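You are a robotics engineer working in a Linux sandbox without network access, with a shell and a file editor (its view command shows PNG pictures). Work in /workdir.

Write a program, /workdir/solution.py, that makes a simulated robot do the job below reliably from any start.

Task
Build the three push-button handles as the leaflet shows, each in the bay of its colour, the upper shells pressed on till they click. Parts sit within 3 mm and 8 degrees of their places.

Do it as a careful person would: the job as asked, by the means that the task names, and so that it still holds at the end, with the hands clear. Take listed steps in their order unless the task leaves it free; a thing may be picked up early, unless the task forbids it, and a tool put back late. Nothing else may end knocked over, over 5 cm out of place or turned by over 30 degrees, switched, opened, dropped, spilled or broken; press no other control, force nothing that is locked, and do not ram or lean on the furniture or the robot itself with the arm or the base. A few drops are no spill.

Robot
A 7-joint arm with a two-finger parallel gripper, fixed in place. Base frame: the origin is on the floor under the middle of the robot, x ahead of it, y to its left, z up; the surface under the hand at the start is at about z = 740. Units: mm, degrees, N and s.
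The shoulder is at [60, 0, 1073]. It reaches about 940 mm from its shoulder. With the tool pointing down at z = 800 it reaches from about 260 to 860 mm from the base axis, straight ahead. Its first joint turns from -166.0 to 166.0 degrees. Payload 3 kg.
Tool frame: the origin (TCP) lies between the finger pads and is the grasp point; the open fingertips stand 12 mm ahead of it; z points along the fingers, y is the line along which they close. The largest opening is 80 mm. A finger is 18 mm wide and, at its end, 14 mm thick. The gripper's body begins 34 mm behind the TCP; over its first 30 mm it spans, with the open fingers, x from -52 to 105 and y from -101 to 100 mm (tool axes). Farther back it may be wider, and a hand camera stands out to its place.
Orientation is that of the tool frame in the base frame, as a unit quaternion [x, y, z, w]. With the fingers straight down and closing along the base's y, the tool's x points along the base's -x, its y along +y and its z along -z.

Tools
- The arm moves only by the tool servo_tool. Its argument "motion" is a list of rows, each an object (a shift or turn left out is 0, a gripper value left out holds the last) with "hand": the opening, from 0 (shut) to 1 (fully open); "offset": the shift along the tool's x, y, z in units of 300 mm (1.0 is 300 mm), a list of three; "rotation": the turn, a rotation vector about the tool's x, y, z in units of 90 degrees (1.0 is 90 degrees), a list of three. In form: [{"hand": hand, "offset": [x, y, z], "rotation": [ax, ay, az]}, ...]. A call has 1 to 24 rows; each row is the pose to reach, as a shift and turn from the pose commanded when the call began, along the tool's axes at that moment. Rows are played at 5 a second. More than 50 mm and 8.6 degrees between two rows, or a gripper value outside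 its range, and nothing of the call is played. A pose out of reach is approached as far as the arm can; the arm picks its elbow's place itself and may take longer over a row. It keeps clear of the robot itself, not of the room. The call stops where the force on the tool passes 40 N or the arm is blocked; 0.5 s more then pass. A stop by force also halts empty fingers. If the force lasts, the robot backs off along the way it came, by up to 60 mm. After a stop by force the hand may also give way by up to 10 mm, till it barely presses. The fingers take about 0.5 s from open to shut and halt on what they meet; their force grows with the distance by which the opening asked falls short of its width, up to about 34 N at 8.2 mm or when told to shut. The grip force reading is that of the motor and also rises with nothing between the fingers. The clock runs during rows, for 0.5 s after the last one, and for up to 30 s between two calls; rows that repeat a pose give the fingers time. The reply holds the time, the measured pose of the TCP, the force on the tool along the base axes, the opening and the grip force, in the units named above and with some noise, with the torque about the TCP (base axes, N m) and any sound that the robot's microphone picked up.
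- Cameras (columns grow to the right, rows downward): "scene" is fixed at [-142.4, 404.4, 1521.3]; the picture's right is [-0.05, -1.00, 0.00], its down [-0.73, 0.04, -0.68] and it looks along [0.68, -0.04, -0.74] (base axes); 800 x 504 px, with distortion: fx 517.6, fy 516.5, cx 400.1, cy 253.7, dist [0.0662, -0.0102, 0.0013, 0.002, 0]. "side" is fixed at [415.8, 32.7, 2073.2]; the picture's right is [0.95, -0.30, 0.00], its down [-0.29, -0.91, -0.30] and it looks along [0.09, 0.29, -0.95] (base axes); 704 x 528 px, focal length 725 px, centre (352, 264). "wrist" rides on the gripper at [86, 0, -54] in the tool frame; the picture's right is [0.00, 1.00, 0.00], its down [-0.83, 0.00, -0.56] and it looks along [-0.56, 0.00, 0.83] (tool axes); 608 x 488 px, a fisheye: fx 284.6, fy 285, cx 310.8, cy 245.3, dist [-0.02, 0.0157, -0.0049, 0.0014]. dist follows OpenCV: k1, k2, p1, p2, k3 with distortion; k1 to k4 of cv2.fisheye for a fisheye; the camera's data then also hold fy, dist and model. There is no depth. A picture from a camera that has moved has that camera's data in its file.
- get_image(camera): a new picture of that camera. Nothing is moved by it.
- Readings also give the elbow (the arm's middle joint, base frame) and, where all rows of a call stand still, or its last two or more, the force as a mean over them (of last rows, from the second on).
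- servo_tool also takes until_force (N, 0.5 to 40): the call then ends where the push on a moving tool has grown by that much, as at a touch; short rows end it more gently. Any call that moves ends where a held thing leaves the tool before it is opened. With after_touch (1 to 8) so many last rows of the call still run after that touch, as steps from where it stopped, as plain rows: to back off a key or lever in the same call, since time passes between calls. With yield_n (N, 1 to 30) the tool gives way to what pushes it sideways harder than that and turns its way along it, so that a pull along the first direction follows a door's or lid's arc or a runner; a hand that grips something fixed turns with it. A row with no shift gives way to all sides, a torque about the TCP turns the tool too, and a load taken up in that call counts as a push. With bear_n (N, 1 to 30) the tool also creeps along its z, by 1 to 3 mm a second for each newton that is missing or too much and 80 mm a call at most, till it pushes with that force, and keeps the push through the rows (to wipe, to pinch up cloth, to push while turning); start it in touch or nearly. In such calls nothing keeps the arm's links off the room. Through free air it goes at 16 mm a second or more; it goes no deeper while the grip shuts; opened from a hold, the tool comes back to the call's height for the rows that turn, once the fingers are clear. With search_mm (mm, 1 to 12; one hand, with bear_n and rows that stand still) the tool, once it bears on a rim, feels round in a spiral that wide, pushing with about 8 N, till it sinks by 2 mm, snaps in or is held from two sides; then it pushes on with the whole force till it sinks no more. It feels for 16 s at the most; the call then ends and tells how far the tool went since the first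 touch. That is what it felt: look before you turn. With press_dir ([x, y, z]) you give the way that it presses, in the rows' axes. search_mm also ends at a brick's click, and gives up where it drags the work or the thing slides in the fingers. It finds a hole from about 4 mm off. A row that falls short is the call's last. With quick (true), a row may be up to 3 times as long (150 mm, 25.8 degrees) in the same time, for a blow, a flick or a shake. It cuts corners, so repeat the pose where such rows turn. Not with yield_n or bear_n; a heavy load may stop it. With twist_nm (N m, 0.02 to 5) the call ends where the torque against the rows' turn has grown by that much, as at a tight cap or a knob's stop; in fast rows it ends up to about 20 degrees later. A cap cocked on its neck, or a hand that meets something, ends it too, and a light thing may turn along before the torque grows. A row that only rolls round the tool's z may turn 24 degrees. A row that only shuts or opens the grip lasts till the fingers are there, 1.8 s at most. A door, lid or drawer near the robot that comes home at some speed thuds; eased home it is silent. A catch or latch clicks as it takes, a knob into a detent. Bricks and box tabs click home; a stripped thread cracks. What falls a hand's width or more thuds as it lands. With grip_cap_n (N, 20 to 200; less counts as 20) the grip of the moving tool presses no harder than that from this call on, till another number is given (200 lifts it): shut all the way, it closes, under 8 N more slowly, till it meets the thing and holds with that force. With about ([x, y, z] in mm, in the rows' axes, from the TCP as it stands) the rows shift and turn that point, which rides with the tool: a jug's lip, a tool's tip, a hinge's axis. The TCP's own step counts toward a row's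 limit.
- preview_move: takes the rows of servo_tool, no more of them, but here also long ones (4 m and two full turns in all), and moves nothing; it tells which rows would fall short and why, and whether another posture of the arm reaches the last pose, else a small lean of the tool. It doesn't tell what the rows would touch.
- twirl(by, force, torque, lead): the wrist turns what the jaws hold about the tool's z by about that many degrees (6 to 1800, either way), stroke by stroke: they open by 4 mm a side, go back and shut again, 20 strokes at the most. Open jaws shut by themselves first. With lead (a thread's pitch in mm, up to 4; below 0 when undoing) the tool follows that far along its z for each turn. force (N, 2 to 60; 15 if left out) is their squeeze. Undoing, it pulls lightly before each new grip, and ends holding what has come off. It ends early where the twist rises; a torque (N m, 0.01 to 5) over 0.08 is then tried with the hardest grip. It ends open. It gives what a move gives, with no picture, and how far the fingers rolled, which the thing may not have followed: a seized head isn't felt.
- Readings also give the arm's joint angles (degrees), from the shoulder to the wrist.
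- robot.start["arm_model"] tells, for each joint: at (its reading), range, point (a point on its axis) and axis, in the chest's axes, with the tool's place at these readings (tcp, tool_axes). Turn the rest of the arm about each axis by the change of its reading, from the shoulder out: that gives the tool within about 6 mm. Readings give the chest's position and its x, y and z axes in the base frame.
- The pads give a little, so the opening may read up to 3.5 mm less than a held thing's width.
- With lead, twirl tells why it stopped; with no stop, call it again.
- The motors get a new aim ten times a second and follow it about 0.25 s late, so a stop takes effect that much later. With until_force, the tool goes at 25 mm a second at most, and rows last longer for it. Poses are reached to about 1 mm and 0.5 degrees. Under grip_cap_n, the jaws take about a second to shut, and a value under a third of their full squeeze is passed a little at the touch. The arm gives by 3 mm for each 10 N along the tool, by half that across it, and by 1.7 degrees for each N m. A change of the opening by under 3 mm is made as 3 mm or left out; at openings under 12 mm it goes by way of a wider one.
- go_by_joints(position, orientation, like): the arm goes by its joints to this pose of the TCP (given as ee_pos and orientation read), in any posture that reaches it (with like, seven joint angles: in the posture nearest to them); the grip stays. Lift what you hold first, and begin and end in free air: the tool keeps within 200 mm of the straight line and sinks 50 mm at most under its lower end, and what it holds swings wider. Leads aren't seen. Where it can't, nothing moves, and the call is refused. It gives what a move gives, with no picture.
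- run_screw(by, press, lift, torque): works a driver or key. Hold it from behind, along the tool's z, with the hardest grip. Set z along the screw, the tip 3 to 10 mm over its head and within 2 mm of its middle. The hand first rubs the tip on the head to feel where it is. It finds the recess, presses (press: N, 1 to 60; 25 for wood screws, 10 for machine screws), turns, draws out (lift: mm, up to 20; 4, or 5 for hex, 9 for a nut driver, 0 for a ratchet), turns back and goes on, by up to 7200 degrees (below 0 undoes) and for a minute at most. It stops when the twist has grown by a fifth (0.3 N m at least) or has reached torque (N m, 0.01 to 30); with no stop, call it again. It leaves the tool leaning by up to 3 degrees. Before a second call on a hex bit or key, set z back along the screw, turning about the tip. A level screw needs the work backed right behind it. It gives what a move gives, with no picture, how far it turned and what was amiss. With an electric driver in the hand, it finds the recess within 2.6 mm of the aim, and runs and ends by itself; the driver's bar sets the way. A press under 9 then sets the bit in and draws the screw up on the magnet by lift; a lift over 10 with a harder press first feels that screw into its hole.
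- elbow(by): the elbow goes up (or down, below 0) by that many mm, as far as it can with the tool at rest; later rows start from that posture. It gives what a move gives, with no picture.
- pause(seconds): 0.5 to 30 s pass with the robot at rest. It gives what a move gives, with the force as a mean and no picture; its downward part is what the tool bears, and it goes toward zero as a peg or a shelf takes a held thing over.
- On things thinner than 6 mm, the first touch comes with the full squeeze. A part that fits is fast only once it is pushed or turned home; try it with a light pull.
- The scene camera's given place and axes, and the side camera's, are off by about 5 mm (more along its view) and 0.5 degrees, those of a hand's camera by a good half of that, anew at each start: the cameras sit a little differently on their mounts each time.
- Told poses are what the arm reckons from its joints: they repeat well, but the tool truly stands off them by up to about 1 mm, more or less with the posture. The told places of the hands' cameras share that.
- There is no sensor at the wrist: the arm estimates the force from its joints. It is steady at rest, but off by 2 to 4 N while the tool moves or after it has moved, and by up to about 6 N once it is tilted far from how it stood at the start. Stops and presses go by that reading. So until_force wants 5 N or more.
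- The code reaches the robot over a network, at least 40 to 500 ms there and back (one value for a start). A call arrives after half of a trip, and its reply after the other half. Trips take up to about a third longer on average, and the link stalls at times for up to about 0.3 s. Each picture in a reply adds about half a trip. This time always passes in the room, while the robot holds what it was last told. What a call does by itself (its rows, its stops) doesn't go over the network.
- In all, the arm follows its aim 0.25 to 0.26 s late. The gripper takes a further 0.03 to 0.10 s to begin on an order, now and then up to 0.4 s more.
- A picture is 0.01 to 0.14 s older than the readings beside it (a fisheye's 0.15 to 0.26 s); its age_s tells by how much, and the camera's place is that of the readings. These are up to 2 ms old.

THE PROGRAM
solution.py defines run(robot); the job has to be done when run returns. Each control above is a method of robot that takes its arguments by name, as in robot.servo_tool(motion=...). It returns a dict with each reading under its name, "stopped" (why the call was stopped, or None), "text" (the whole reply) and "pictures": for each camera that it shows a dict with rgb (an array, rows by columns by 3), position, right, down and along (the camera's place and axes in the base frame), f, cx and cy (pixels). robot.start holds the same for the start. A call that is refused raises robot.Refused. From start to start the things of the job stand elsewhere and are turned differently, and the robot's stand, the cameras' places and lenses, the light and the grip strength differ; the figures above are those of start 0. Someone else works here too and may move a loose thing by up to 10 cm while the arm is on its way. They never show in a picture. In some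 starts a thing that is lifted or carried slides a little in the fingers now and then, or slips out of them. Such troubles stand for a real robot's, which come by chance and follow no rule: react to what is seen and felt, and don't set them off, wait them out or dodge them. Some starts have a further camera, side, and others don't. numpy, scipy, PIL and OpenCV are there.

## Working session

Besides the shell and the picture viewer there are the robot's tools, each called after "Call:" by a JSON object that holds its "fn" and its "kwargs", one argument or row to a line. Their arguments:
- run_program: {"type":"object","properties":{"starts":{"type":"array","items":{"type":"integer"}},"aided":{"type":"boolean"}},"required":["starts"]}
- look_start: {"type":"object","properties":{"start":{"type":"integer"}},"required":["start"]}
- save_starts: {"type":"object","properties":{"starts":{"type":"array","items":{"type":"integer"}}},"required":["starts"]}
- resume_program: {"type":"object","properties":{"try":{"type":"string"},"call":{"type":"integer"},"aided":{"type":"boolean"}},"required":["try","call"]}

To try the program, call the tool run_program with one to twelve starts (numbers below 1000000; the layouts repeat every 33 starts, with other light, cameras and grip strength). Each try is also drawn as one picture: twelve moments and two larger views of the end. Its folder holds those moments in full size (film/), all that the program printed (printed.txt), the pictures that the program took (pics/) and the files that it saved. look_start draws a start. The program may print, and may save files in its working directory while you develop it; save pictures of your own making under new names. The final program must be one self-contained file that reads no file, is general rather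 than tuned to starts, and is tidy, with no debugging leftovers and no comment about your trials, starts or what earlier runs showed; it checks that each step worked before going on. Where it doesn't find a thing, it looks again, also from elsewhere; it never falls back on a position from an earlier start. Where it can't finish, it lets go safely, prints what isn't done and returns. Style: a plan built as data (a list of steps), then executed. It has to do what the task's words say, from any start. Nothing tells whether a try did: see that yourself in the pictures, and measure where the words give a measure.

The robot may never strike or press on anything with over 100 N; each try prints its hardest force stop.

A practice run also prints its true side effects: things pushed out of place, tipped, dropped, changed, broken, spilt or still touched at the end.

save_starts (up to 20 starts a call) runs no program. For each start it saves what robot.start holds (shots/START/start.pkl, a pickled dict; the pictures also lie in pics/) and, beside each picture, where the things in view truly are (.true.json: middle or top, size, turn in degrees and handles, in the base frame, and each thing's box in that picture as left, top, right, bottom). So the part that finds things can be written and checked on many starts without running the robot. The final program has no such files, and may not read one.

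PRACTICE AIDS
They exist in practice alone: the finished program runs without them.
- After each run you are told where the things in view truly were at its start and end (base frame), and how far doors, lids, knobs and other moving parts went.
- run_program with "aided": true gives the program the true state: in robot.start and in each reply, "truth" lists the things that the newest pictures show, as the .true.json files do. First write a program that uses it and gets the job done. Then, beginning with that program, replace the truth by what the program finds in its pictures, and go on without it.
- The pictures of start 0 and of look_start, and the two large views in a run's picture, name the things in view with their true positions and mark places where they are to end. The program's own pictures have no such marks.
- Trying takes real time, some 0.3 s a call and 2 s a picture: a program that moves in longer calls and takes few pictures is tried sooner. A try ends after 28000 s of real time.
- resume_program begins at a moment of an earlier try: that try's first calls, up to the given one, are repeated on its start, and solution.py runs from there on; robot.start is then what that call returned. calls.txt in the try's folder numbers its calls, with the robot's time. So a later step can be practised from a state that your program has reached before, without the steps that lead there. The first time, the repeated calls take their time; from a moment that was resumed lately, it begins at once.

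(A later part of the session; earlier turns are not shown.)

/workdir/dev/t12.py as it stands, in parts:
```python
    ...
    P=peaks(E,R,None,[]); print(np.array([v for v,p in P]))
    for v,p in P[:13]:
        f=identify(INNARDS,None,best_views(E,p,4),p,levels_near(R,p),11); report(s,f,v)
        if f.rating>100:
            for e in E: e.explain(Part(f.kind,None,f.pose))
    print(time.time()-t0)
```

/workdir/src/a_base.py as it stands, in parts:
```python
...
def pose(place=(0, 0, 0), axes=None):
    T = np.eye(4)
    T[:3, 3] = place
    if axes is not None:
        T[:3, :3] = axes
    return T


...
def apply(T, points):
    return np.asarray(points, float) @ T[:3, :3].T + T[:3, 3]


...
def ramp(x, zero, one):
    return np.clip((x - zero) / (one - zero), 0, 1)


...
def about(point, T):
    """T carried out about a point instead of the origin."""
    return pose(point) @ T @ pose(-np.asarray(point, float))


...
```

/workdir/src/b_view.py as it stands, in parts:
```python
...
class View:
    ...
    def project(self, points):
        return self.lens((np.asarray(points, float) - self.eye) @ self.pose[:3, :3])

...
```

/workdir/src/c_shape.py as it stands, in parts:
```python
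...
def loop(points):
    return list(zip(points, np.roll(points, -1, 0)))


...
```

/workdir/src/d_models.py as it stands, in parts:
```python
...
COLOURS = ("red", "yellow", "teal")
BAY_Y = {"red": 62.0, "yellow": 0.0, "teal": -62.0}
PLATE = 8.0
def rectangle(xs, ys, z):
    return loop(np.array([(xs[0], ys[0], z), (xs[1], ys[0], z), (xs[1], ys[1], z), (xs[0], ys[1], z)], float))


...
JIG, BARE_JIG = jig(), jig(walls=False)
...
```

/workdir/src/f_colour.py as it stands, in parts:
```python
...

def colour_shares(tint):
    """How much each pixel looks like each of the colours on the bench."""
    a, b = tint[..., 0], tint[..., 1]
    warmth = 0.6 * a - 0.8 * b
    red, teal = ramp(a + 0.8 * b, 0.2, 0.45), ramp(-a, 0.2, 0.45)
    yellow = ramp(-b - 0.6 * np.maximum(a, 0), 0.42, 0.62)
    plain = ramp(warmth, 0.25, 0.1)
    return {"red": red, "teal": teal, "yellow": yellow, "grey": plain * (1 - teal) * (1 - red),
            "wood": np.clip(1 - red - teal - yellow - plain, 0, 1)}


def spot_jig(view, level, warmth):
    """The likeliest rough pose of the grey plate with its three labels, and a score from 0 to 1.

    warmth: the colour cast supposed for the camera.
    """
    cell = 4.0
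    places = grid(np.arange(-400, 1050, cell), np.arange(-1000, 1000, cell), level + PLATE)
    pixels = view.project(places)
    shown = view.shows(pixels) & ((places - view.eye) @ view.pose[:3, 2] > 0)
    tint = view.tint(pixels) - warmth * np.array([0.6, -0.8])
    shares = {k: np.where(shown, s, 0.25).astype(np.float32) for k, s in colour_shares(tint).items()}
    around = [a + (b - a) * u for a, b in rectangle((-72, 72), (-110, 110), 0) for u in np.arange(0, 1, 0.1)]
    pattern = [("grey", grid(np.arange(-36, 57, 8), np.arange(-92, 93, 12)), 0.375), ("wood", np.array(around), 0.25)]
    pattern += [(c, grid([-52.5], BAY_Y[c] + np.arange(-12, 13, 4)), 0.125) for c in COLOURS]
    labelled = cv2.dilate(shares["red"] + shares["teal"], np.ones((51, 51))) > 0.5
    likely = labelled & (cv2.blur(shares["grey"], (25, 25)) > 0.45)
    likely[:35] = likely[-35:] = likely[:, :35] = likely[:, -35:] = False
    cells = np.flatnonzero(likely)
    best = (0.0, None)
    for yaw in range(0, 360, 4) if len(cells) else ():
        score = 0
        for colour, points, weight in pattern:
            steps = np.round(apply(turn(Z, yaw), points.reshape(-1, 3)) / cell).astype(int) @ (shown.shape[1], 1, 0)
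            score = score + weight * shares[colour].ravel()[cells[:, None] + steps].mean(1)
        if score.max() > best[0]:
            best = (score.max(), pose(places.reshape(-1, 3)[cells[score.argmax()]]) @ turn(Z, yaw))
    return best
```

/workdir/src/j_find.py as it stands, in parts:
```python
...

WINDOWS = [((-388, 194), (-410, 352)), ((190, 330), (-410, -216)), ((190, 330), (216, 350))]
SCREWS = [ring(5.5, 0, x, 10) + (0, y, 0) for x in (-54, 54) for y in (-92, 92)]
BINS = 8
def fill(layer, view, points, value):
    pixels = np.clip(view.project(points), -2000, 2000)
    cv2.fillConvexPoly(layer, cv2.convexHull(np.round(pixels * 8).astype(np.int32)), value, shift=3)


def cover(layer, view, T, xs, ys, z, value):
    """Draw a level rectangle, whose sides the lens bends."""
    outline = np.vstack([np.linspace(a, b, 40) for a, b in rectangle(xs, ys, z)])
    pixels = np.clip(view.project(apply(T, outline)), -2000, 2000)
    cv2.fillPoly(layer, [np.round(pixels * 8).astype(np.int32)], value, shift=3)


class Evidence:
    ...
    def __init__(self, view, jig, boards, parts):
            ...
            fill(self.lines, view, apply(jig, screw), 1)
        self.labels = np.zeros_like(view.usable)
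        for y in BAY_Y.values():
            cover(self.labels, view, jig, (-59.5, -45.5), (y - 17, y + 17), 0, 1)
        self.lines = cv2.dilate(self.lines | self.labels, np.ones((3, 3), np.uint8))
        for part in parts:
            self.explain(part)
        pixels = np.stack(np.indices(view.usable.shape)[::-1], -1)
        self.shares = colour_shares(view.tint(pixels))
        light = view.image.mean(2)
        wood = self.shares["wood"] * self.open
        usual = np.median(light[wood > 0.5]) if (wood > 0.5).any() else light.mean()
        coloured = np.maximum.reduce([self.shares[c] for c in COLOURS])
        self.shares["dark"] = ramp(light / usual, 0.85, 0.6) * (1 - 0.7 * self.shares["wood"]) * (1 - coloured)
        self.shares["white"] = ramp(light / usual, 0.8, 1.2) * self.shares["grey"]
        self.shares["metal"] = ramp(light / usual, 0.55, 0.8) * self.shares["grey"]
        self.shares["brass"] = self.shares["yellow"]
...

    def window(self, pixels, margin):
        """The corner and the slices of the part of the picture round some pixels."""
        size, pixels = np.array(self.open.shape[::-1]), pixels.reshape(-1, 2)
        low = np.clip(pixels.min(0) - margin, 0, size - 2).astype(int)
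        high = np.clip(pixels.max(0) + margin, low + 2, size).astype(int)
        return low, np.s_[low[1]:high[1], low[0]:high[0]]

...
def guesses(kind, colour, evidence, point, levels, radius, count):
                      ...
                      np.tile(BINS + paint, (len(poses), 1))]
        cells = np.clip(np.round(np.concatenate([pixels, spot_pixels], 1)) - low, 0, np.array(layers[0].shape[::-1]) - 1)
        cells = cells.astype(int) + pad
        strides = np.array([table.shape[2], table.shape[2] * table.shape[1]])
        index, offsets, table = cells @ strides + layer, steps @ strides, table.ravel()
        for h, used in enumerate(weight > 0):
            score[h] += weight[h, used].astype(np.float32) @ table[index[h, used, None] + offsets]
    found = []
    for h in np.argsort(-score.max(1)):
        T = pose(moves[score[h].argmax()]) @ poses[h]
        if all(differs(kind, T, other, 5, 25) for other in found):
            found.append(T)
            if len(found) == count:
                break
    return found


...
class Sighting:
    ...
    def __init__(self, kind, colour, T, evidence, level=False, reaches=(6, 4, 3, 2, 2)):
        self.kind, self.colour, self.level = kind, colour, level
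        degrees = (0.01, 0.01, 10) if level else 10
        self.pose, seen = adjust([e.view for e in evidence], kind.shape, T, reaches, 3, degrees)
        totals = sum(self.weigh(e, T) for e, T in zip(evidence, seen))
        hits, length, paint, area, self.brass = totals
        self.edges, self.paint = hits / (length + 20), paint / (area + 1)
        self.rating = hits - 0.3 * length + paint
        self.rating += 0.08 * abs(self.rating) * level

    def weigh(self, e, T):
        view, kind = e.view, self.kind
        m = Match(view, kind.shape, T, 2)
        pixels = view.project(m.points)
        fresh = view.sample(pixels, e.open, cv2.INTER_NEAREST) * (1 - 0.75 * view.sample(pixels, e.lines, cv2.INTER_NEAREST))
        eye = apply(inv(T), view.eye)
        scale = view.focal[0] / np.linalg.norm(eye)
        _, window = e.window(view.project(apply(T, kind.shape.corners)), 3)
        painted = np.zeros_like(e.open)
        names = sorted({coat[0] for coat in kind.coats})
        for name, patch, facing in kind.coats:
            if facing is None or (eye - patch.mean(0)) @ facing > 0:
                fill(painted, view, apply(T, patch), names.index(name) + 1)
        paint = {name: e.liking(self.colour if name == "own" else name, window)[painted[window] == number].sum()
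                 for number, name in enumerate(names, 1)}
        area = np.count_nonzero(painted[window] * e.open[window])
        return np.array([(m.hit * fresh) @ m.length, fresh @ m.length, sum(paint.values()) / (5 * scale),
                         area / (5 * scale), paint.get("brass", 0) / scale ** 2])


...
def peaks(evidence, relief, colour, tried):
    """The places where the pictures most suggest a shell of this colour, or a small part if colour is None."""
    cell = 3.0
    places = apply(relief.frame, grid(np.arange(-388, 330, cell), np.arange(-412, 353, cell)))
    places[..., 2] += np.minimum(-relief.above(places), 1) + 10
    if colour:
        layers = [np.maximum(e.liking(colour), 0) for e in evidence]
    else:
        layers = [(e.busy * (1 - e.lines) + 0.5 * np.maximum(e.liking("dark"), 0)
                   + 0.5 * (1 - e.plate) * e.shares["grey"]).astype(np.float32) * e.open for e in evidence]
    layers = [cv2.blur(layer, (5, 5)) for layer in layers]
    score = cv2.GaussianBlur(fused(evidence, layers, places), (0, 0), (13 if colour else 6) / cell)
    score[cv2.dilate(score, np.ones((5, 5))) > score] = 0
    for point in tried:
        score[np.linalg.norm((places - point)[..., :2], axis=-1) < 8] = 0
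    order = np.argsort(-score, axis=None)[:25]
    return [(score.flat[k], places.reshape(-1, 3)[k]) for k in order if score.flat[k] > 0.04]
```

```bash
cd /workdir && python3 - <<'E'
s=open('src/j_find.py').read()
a=s.index('def cover('); b=s.index('    def window(self')
s=s[:a]+'''def traced(view, T, sides):
    """The outline of a flat face in the picture, whose sides the lens bends (in eighths of a pixel)."""
    outline = np.vstack([np.linspace(a, b, 40) for a, b in sides])
    return [np.round(8 * np.clip(view.project(apply(T, outline)), -2000, 2000)).astype(np.int32)]


def surroundings(layer, where):
    """At each pixel, the usual value of a layer on the marked pixels round about."""
    size = layer.shape[::-1]
    overall = np.median(layer[where > 0]) if where.any() else layer.mean()

    def smooth(values):
        small = cv2.resize(values.astype(np.float32), None, fx=1 / 8, fy=1 / 8, interpolation=cv2.INTER_AREA)
        return cv2.resize(cv2.GaussianBlur(small, (0, 0), 3), size)

    return ((smooth(layer * where) + 0.01 * overall) / (smooth(where) + 0.01)).astype(np.float32)


class Evidence:
    """What a picture shows beyond the bench, the jig and the things that are known already."""

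    def __init__(self, view, jig, boards, parts):
        self.view = view
        self.open, self.plate, self.lines, self.labels = np.zeros((4,) + view.usable.shape, np.uint8)
        self.mark_furniture(jig, boards)
        for part in parts:
            self.explain(part)
        tint = view.tint(np.stack(np.indices(view.usable.shape)[::-1], -1))
        light, warmth = view.image.mean(2), tint @ WARM
        self.shares = colour_shares(tint)
        coloured = np.maximum.reduce([self.shares[c] for c in COLOURS])
        bare_wood = self.open * (1 - self.plate) * (self.shares["wood"] > 0.8)
        plain = ramp(surroundings(warmth, bare_wood) - warmth, 0.07, 0.18) * (1 - coloured)
        shade = light / surroundings(light, bare_wood)
        plate_shade = light / surroundings(light, self.open * self.plate * (1 - self.lines))
        dark = np.where(self.plate, ramp(plate_shade, 0.5, 0.35), ramp(shade, 0.9, 0.65) * (0.3 + 0.7 * plain))
        dark = dark * (1 - coloured)
        dull = (1 - self.lines) * (ramp(plate_shade, 0.95, 0.8) - 0.5)
        hole = ramp(shade, 0.7, 0.4)
        likings = {c: 2 * self.shares[c] - 1 for c in COLOURS}
        likings.update(dark=2 * dark - 1, hole=4 * hole - 1.5, brass=4 * self.shares["yellow"] - 1.5,
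                       white=np.where(self.plate, -dark - coloured, 1.8 * plain - 0.8 - 1.5 * dark),
                       metal=np.where(self.plate, dull, 1.3 * plain - 0.3) - dark - coloured)
        self.likings = {name: (layer * (1 - self.labels)).astype(np.float16) for name, layer in likings.items()}
        del self.shares
        strength = view.tensor[..., 0] + view.tensor[..., 2]
        self.busy = strength / (strength + 0.03 ** 2)

    def mark_furniture(self, jig, boards):
        """Mark where parts can show, where the jig's plate is, and the edges that the furniture makes."""
        view = self.view
        cv2.fillPoly(self.open, traced(view, jig, rectangle((-388, 330), (-414, 353), -PLATE)), 1, shift=3)
        for face in LEAFLET_FACES:
            cv2.fillPoly(self.open, traced(view, jig, loop(face)), 0, shift=3)
        self.open &= view.usable
        for z in (0, -PLATE):
            cv2.fillPoly(self.plate, traced(view, jig, rectangle((-62, 62), (-100, 100), z)), 1, shift=3)
        for shape, T in [(JIG, jig)] + boards:
            slab, *fittings = shape.pieces
            for z in (slab[:, 2].min(), slab[:, 2].max()):
                rim = rectangle(*np.c_[shape.low, shape.high][:2], z)
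                cv2.polylines(self.lines, traced(view, T, rim), True, 1, 2, shift=3)
            for piece in fittings + (SCREWS if shape is JIG else []):
                fill(self.lines, view, apply(T, piece), 1)
        for y in BAY_Y.values():
            cv2.fillPoly(self.labels, traced(view, jig, rectangle((-59.5, -45.5), (y - 17, y + 17), 0)), 1, shift=3)
        self.lines = cv2.dilate(self.lines | self.labels, np.ones((3, 3), np.uint8))

    def explain(self, part):
        taken = np.zeros_like(self.open)
        for piece in part.pieces:
            fill(taken, self.view, piece, 1)
        self.open &= 1 - cv2.dilate(taken, np.ones((5, 5), np.uint8))

    def liking(self, colour, window=np.s_[:, :]):
        """From -1 to 1, how much more each pixel looks like this colour than like the ground that is there."""
        return self.likings[colour][window].astype(np.float32) * self.open[window]

'''+s[b:]
s=s.replace("self.shares = colour_shares(tint)","shares = colour_shares(tint)").replace("        del self.shares\n","").replace("self.shares","shares")
s=s.replace('''WINDOWS = [((-388, 194), (-410, 352)), ((190, 330), (-410, -216)), ((190, 330), (216, 350))]
''','''LEAFLET_FACES = [np.array([(195, y, -PLATE), (352, y, 262), (420, y, -PLATE)]) for y in (-214, 214, 352)]
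LEAFLET_FACES += [np.array([(195, a, -PLATE), (195, b, -PLATE), (352, b, 262), (352, a, 262)])
                  for a, b in ((-214, 214), (352, 700))]
''')
s=s.replace('''        layers = [(e.busy * (1 - e.lines) + 0.5 * np.maximum(e.liking("dark"), 0)
                   + 0.5 * (1 - e.plate) * e.shares["grey"]).astype(np.float32) * e.open for e in evidence]'''.replace("e.shares","e.shares"),'''        layers = [e.busy * (1 - e.lines) * e.open + 0.5 * np.maximum(0, np.maximum(e.liking("dark"), e.liking("metal")))
                  for e in evidence]''')
s=s.replace('''        area = np.count_nonzero(painted[window] * e.open[window])
        return np.array([(m.hit * fresh) @ m.length, fresh @ m.length, sum(paint.values()) / (5 * scale),
                         area / (5 * scale), paint.get("brass", 0) / scale ** 2])''','''        inside = (painted[window] * e.open[window] > 0).astype(np.uint8)
        area = inside.sum()
        for column, row in np.round(pixels - corner).astype(int):
            cv2.circle(inside, (column, row), round(1.3 * scale + 1), 0, -1)
        stray = (e.busy[window] * inside).sum()
        return np.array([(m.hit * fresh) @ m.length, fresh @ m.length, sum(paint.values()) / (5 * scale),
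                         area / (5 * scale), stray / (5 * scale), paint.get("brass", 0) / scale ** 2])''')
s=s.replace("        _, window = e.window(view.project(apply(T, kind","        corner, window = e.window(view.project(apply(T, kind")
s=s.replace("hits, length, paint, area, self.brass = totals","hits, length, paint, area, stray, self.brass = totals")
s=s.replace("self.rating = hits - 0.3 * length + paint\n        self.rating += 0.08 * abs(self.rating) * level","self.rating = hits - 0.3 * length + paint - stray\n        self.rating += abs(self.rating) * (0.08 * level - 0.1 * (kind.is_shell and self.pose[2, 2] < 0.5))")
s=s.replace('''    for h in np.argsort(-score.max(1)):''','''    score = score - np.abs(score) * 0.1 * (poses[:, 2, 2:3] < 0.5) * kind.is_shell
    for h in np.argsort(-score.max(1)):''')
open('src/j_find.py','w').write(s)
s=open('src/f_colour.py').read()
s=s.replace("def colour_shares","WARM = np.array([0.6, -0.8], np.float32)\n\n\ndef colour_shares",1).replace("\n\nWARM","\nWARM")
s=s.replace("warmth = 0.6 * a - 0.8 * b","warmth = tint @ WARM").replace("warmth * np.array([0.6, -0.8])","warmth * WARM")
open('src/f_colour.py','w').write(s)
s=open('dev/t12.py').read()
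s=s.replace("    for v,p in P[:13]:\n","    got=[]\n    for v,p in P[:13]:\n        if any(np.linalg.norm((p-q)[:2])<17 for q in got): continue\n").replace("        if f.rating>100:\n","        if f.rating>100:\n            got.append(apply(f.pose,f.kind.shape.middle))\n")
open('dev/t12.py','w').write(s)
E
grep -n "e.shares" src/j_find.py; cd dev; export OMP_NUM_THREADS=1 OPENBLAS_NUM_THREADS=1; (python3 t12.py 26 3 > /tmp/a.txt 2>&1 & python3 t12.py 5 7 > /tmp/b.txt 2>&1; wait; cat /tmp/a.txt /tmp/b.txt)
```

```text
26 BAD peak 0.80 lower r 787 e 0.26 p 0.64 b 0 [ 1.3  -0.87 -1.03] yaw 178 tilt 0/6
[1.12 1.09 0.97 0.95 0.95 0.91 0.85 0.83 0.82 0.8  0.65 0.61 0.58 0.48 0.43 0.42 0.4  0.4  0.34 0.33 0.3  0.3  0.3  0.3  0.29]
26 BAD peak 1.12 catch r 699 e 0.69 p 0.92 b 0 [ 0.99 -3.47  0.96] yaw -90 tilt 0/0
26 FALSE peak 0.97 socket r 377 e 0.26 p 0.97 b 0 [88.97  7.27 -2.04] yaw 34 tilt 6/24
26 ok peak 0.91 button r 195 e 0.56 p 0.27 b 0 [-0.65 -0.11 -0.73] yaw 7 tilt 107/107
26 FALSE peak 0.82 socket r 216 e 0.44 p 0.84 b 0 [ 70.25 137.7    8.86] yaw 139 tilt 112/0
26 BAD peak 0.65 socket r 205 e 0.37 p 0.28 b 0 [ 0.89  0.44 -1.12] yaw -13 tilt 29/41
26 FALSE peak 0.58 socket r 12 e 0.18 p 0.25 b 0 [ 95.6  111.16   7.81] yaw 129 tilt 39/0
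33.12104821205139
[1.06 1.01 0.99 0.96 0.95 0.93 0.93 0.91 0.79 0.71 0.43 0.41 0.41 0.36 0.32 0.32 0.32 0.31 0.31 0.31 0.31 0.31 0.3  0.3  0.29]
3 ok peak 0.95 socket r 294 e 0.49 p 0.42 b 0 [ 1.52 -0.49 -1.95] yaw -1 tilt 7/6
3 ok peak 0.93 socket r 367 e 0.43 p 0.38 b 0 [ 0.06  0.42 -1.53] yaw 1 tilt 6/6
3 BAD peak 0.71 button r 283 e 0.53 p 0.65 b 0 [-0.03 -0.24  0.28] yaw 35 tilt 147/0
3 FALSE peak 0.43 socket r 26 e 0.38 p 0.77 b 0 [153.69  72.46  10.75] yaw -19 tilt 53/6
3 FALSE peak 0.41 socket r 58 e 0.42 p 0.87 b 0 [85.13 -3.39  0.61] yaw 103 tilt 27/6
3 FALSE peak 0.41 socket r 57 e 0.42 p 0.88 b 0 [148.39  59.68  -0.21] yaw -84 tilt 43/6
29.296244859695435
5 BAD peak 0.66 lower r 1686 e 0.28 p 0.65 b 0 [ 1.93  4.68 -4.29] yaw 1 tilt 8/19
[1.05 0.99 0.99 0.96 0.94 0.88 0.85 0.82 0.57 0.41 0.4  0.37 0.36 0.36 0.35 0.34 0.34 0.34 0.34 0.33 0.33 0.33 0.32 0.32 0.32]
5 ok peak 0.96 button r 181 e 0.54 p 0.43 b 0 [0.67 0.51 0.09] yaw -123 tilt 0/0
5 FALSE peak 0.41 socket r 7 e 0.30 p 0.15 b 0 [156.59 -93.06   9.61] yaw 97 tilt 33/90
5 FALSE peak 0.40 socket r 8 e 0.36 p -0.08 b 0 [ 128.3  -187.97   11.28] yaw 50 tilt 51/0
5 FALSE peak 0.37 socket r 25 e 0.38 p 0.29 b 0 [ 133.87 -101.18    6.84] yaw 131 tilt 27/90
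5 FALSE peak 0.36 socket r 62 e 0.52 p 0.78 b 0 [  99.07 -107.39    6.87] yaw 111 tilt 46/90
34.0898380279541
[1.13 0.96 0.93 0.92 0.9  0.88 0.88 0.78 0.69 0.64 0.64 0.61 0.59 0.59 0.59 0.58 0.45 0.44 0.44 0.44 0.41 0.4  0.4  0.39 0.37]
7 FALSE peak 0.69 socket r 148 e 0.43 p 0.79 b 0 [28.21 61.11  0.3 ] yaw 137 tilt 47/0
7 ok peak 0.64 socket r 192 e 0.48 p 0.05 b 0 [ 0.73 -0.44 -0.6 ] yaw -1 tilt 6/6
7 FALSE peak 0.64 socket r 145 e 0.48 p 0.71 b 0 [82.69 10.8  -0.99] yaw 136 tilt 50/0
7 FALSE peak 0.61 socket r 151 e 0.55 p 0.89 b 0 [-1.02 62.4  10.62] yaw -87 tilt 99/0
7 FALSE peak 0.59 socket r 167 e 0.42 p 0.79 b 0 [-28.44 108.18   3.91] yaw -36 tilt 43/0
34.35098123550415
```

```bash
cd /workdir && ls && wc -l src/*.py dev/*.py && cat src/a_base.py src/b_view.py src/c_shape.py
```

```text
dev
pics
runs
shots
solution.py
src
start0
v
   98 src/a_base.py
   93 src/b_view.py
  122 src/c_shape.py
  103 src/d_models.py
   59 src/d_parts.py
   84 src/e_fit.py
   44 src/f_colour.py
   56 src/g_kin.py
   71 src/h_bench.py
  100 src/i_arm.py
  346 src/j_find.py
   41 dev/cam.py
   10 dev/data.py
   18 dev/e1.py
   28 dev/e2.py
   39 dev/e3.py
   11 dev/k1.py
   23 dev/lib.py
   10 dev/m1.py
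   26 dev/m2.py
   18 dev/m3.py
    7 dev/m4.py
   26 dev/m5.py
   17 dev/m6.py
   35 dev/measure.py
   38 dev/mot.py
   16 dev/orth.py
   35 dev/p1.py
   32 dev/p2.py
   33 dev/p3.py
    5 dev/t1.py
   24 dev/t10.py
   34 dev/t11.py
   22 dev/t12.py
   13 dev/t2.py
   45 dev/t3.py
   22 dev/t4.py
    5 dev/t5.py
   14 dev/t6.py
    5 dev/t7.py
    8 dev/t8.py
   15 dev/t9.py
    9 dev/truth.py
 1860 total
import itertools
import math

import cv2
import numpy as np
from scipy import ndimage
from scipy.spatial import ConvexHull
from scipy.spatial.transform import Rotation

# ---------------------------------------------------------------- poses (4 x 4, mm)

X, Y, Z = np.eye(3)


def pose(place=(0, 0, 0), axes=None):
    T = np.eye(4)
    T[:3, 3] = place
    if axes is not None:
        T[:3, :3] = axes
    return T


def shift(x, y, z):
    return pose((x, y, z))


def turn(axis, degrees):
    return pose(axes=cv2.Rodrigues(np.asarray(axis, float) * math.radians(degrees))[0])


def twist(v):
    """The pose for a shift v[:3] and a rotation vector v[3:] in radians."""
    return pose(v[:3], cv2.Rodrigues(np.array(v[3:6], float))[0])


def inv(T):
    return pose(-T[:3, :3].T @ T[:3, 3], T[:3, :3].T)


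def apply(T, points):
    return np.asarray(points, float) @ T[:3, :3].T + T[:3, 3]


def spread(poses, points):
    """The points as each of many poses carries them."""
    return points @ poses[:, :3, :3].transpose(0, 2, 1) + poses[:, None, :3, 3]


def grid(xs, ys, z=0.0):
    x, y = np.meshgrid(xs, ys, indexing="ij")
    return np.stack([x, y, np.full(x.shape, float(z))], -1)


def ramp(x, zero, one):
    return np.clip((x - zero) / (one - zero), 0, 1)


def rotvec(T):
    return Rotation.from_matrix(T[:3, :3]).as_rotvec()


def apart(A, B):
    """Distance (mm) and angle (degrees) between two poses."""
    cos = (np.sum(A[:3, :3] * B[:3, :3]) - 1) / 2
    return np.linalg.norm(A[:3, 3] - B[:3, 3]), math.degrees(math.acos(min(1.0, max(-1.0, cos))))


def unit(v):
    v = np.asarray(v, float)
    return v / (np.linalg.norm(v, axis=-1, keepdims=True) + 1e-12)


def heading(v):
    return math.degrees(math.atan2(v[1], v[0]))


def align(a, b):
    """The smallest turn that takes direction a to direction b."""
    axis = np.cross(a, b)
    return turn(unit(axis), math.degrees(math.atan2(np.linalg.norm(axis), np.dot(a, b))))


def about(point, T):
    """T carried out about a point instead of the origin."""
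    return pose(point) @ T @ pose(-np.asarray(point, float))


def tool_pose(reading):
    return pose(reading["ee_pos"], Rotation.from_quat(reading["orientation"]).as_matrix())


def lean(tool):
    """How far the fingers point away from straight down, in degrees."""
    return np.degrees(np.arccos(np.clip(-tool[..., 2, 2], -1, 1)))


DOWN = pose(axes=np.diag([-1.0, 1.0, -1.0]))

# ---------------------------------------------------------------- pictures


class View:
    """One picture with its camera: projection, rays and sampling."""

    def __init__(self, picture, mount=None, reading=None):
        u, _, vt = np.linalg.svd(np.array([picture[k] for k in ("right", "down", "along")], float).T)
        self.told = pose(picture["position"], u @ vt)
        self.pose = self.told if mount is None else self.told @ mount
        self.focal = np.array([picture["f"], picture.get("fy", picture["f"])], float)
        self.centre = np.array([picture["cx"], picture["cy"]], float)
        self.fisheye = picture.get("model") == "fisheye"
        self.dist = np.array(picture.get("dist", np.zeros(5)), float)
        self.image = cv2.GaussianBlur(np.asarray(picture["rgb"], np.float32), (0, 0), 0.6)
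        self.usable = np.ones(self.image.shape[:2], np.uint8)
        if reading:
            self.tool = tool_pose(reading)
            self.mask_hand(reading["finger_gap"], 2.5 if mount is None else 0.7)
        self.cast = np.zeros(2, np.float32)
        level = cv2.GaussianBlur(self.image.mean(2), (0, 0), 1.5)[..., None] + 30
        gx, gy = (cv2.Scharr(self.image, cv2.CV_32F, *d) / (32 * level) for d in ((1, 0), (0, 1)))
        self.tensor = np.stack([(gx * gx).mean(2), (gx * gy).mean(2), (gy * gy).mean(2)], -1)

    def tint(self, pixels):
        """log(red / green) and log(blue / green), free of the camera's colour cast."""
        logs = np.log(self.sample(pixels) + 6)
        return logs[..., [0, 2]] - logs[..., 1:2] - self.cast

    @property
    def eye(self):
        return self.pose[:3, 3]

    def mask_hand(self, gap, margin):
        """Mark the fingers, the gripper's body and the lens's dark rim as of no use."""
        rows, columns = np.indices(self.usable.shape)
        self.usable[np.hypot(columns - self.centre[0], rows - self.centre[1]) > 1.04 * self.focal[0]] = 0
        for piece in fingers(gap, tip=9.5):
            outline = cv2.convexHull(np.round(self.project(apply(self.tool, piece))).astype(np.int32))
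            cv2.fillConvexPoly(self.usable, outline, 0)
        rim = self.project(apply(self.tool, [(9, y, -32.5) for y in np.linspace(-150, 150, 31)]))
        self.usable[rows > np.interp(columns[0], rim[:, 0], rim[:, 1])] = 0
        size = 2 * round(3 * margin) + 1
        self.usable = cv2.erode(self.usable, np.ones((size, size), np.uint8), borderValue=0)

    def lens(self, q):
        """Pixels of points given in the camera's own frame."""
        k = self.dist
        if self.fisheye:
            r = np.hypot(q[..., 0], q[..., 1]) + 1e-9
            t = np.arctan2(r, q[..., 2])
            s = t * t
            flat = q[..., :2] * (t * (1 + s * (k[0] + s * (k[1] + s * (k[2] + s * k[3])))) / r)[..., None]
        else:
            flat = np.clip(q[..., :2] / np.maximum(q[..., 2:], 1e-3), -1.5, 1.5)
            x, y = flat[..., 0], flat[..., 1]
            s = x * x + y * y
            g = 1 + s * (k[0] + s * (k[1] + s * k[4]))
            flat = np.stack([x * g + 2 * k[2] * x * y + k[3] * (s + 2 * x * x),
                             y * g + k[2] * (s + 2 * y * y) + 2 * k[3] * x * y], -1)
        return flat * self.focal + self.centre

    def project(self, points):
        return self.lens((np.asarray(points, float) - self.eye) @ self.pose[:3, :3])

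    def rays(self, pixels):
        pixels = np.asarray(pixels, float)
        flat = (pixels - self.centre) / self.focal
        for _ in range(6):
            if self.fisheye:
                t = np.linalg.norm(flat, axis=-1, keepdims=True) + 1e-9
                q = np.concatenate([flat * np.sin(t) / t, np.cos(t)], -1)
            else:
                q = np.concatenate([flat, np.ones_like(flat[..., :1])], -1)
            flat = flat + (pixels - self.lens(q)) / self.focal
        return unit(q) @ self.pose[:3, :3].T

    def on_level(self, pixels, z):
        d = self.rays(pixels)
        return self.eye + d * ((z - self.eye[2]) / d[..., 2])[..., None]

    def sample(self, pixels, layer=None, how=cv2.INTER_LINEAR):
        """Values of the picture (or of a layer of its size) at any array of pixels."""
        layer = self.image if layer is None else layer
        flat = np.asarray(pixels, np.float32).reshape(-1, 2)
        grid = np.zeros((len(flat) // 512 + 1, 512, 2), np.float32)
        grid.reshape(-1, 2)[:len(flat)] = flat
        values = cv2.remap(layer, grid, None, how).reshape((-1,) + layer.shape[2:])
        return values[:len(flat)].reshape(np.shape(pixels)[:-1] + layer.shape[2:])

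    def shows(self, pixels):
        return self.sample(pixels, self.usable, cv2.INTER_NEAREST) > 0

# ---------------------------------------------------------------- shapes made of convex pieces


def box(xs, ys, zs):
    return np.array(list(itertools.product(xs, ys, zs)), float)


def ring(radius, z, x=0.0, n=24):
    a = np.arange(n) * 2 * np.pi / n
    return np.c_[x + radius * np.cos(a), radius * np.sin(a), np.full(n, float(z))]


def rounded(half_x, half_y, radius, z, n=6):
    """The outline of a rectangle with round corners."""
    out = []
    for k, (sx, sy) in enumerate(((1, 1), (-1, 1), (-1, -1), (1, -1))):
        a = (k + np.linspace(0, 1, n)) * np.pi / 2
        out.append(np.c_[sx * (half_x - radius) + radius * np.cos(a),
                         sy * (half_y - radius) + radius * np.sin(a), np.full(n, float(z))])
    return np.vstack(out)


def loop(points):
    return list(zip(points, np.roll(points, -1, 0)))


def skin(pieces, step):
    """Points about a step apart on the faces of convex pieces, corners included, and their normals."""
    rows = []
    for hull in map(ConvexHull, pieces):
        found = []
        for corners, plane in zip(hull.points[hull.simplices], hull.equations):
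            n = math.ceil(2 * np.linalg.norm(corners - np.roll(corners, 1, 0), axis=1).max() / step)
            mix = np.array([(i, j, n - i - j) for i in range(n + 1) for j in range(n + 1 - i)]) / n
            found.append(np.c_[mix @ corners, np.tile(plane[:3], (len(mix), 1))])
        found = np.vstack(found)
        off_middle = np.linalg.norm(found[:, :3] - hull.points.mean(0), axis=1)
        found = found[np.argsort(-off_middle, kind="stable")]
        cells = np.round((found[:, :3] - hull.points.mean(0)) / step)
        rows.append(found[np.unique(cells, axis=0, return_index=True)[1]])
    return np.hsplit(np.vstack(rows), 2)


class Solid:
    """A union of convex pieces, each given by its corner points."""

    def __init__(self, pieces):
        self.hulls = [ConvexHull(p) for p in pieces]
        self.pieces = [h.points[h.vertices] for h in self.hulls]
        self.corners = np.vstack(self.pieces)
        planes = [h.equations[np.unique(h.equations.round(4), axis=0, return_index=True)[1]] for h in self.hulls]
        self.planes = np.vstack(planes)
        self.first = np.cumsum([0] + [len(p) for p in planes[:-1]])
        self.low, self.high = self.corners.min(0), self.corners.max(0)
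        self.middle = (self.low + self.high) / 2
        self.radius = np.linalg.norm(self.corners - self.middle, axis=1).max()

    def placed(self, T):
        return [apply(T, piece) for piece in self.pieces]

    def depths(self, points):
        """For each point and piece, about how far outside the piece it lies."""
        return np.maximum.reduceat(points @ self.planes[:, :3].T + self.planes[:, 3], self.first, axis=1)

    def distance(self, points):
        return self.depths(points).min(1)

    def hides(self, points, eye, grow=-0.08):
        """Whether the solid lies between each point and the eye."""
        start = points @ self.planes[:, :3].T + self.planes[:, 3] - grow
        slope = (eye - points) @ self.planes[:, :3].T
        slope[np.abs(slope) < 1e-9] = 1e-9
        t = -start / slope
        enter = np.maximum.reduceat(np.where(slope < 0, t, 0), self.first, axis=1)
        leave = np.minimum.reduceat(np.where(slope > 0, t, 1), self.first, axis=1)
        return (np.maximum(enter, 0) < np.minimum(leave, 1)).any(1)


class Shape(Solid):
    """A solid with points along its edges and along lines drawn on it.

    lines: (segments, the direction they show from); brinks: (from, to, normal, normal) of edges that show
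    only against what lies behind them; skip: tells which edge points to leave out;
    screens: simpler pieces that stand for the solid in hiding things.
    """

    def __init__(self, pieces, lines=(), brinks=(), step=1.5, skip=None, screens=None):
        super().__init__(pieces)
        self.screen = Solid(screens) if screens else self
        edges = [(a, b, n, n, -1) for segments, n in lines for a, b in segments] + [(*edge, -2) for edge in brinks]
        for owner, h in enumerate(self.hulls):
            for i, corner in itertools.product(range(len(h.simplices)), range(3)):
                j = h.neighbors[i, corner]
                if j > i and h.equations[i, :3] @ h.equations[j, :3] < 0.9999:
                    a, b = h.points[np.delete(h.simplices[i], corner)]
                    edges.append((a, b, h.equations[i, :3], h.equations[j, :3], owner))
        rows = []
        for number, (a, b, n1, n2, owner) in enumerate(edges):
            a, b = np.asarray(a, float), np.asarray(b, float)
            length = np.linalg.norm(b - a)
            n = max(1, round(length / step))
            rows += [np.r_[a + (b - a) * (k + 0.5) / n, (b - a) / length, n1, n2, length / n, owner, number]
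                     for k in range(n)]
        rows = np.array(rows)
        buried = self.depths(rows[:, :3]) < 0.02
        buried[np.arange(len(rows)), np.maximum(rows[:, 13], 0).astype(int)] = False
        drop = buried.any(1) | (skip(rows[:, :3]) if skip else False)
        rows = rows[(rows[:, 13] < 0) | ~drop]
        self.points, self.along, self.left, self.right = (rows[:, i:i + 3] for i in (0, 3, 6, 9))
        self.length, self.edge = rows[:, 12], rows[:, 14].astype(int)
        self.sharp = np.sum(self.left * self.right, 1) < 0.6
        self.sharp[rows[:, 13] < 0] = rows[rows[:, 13] < 0, 13] == -1

    def seen(self, eye):
        """The edge points that show from there, and which of them lie on the outline."""
        sight = unit(eye - self.points)
        a, b = np.einsum("ij,ij->i", sight, self.left), np.einsum("ij,ij->i", sight, self.right)
        outline = a * b < 0
        index = np.flatnonzero(outline | (self.sharp & (np.minimum(a, b) > 0.15)))
        index = index[~self.screen.hides(self.points[index], eye)]
        return index, outline[index]
```

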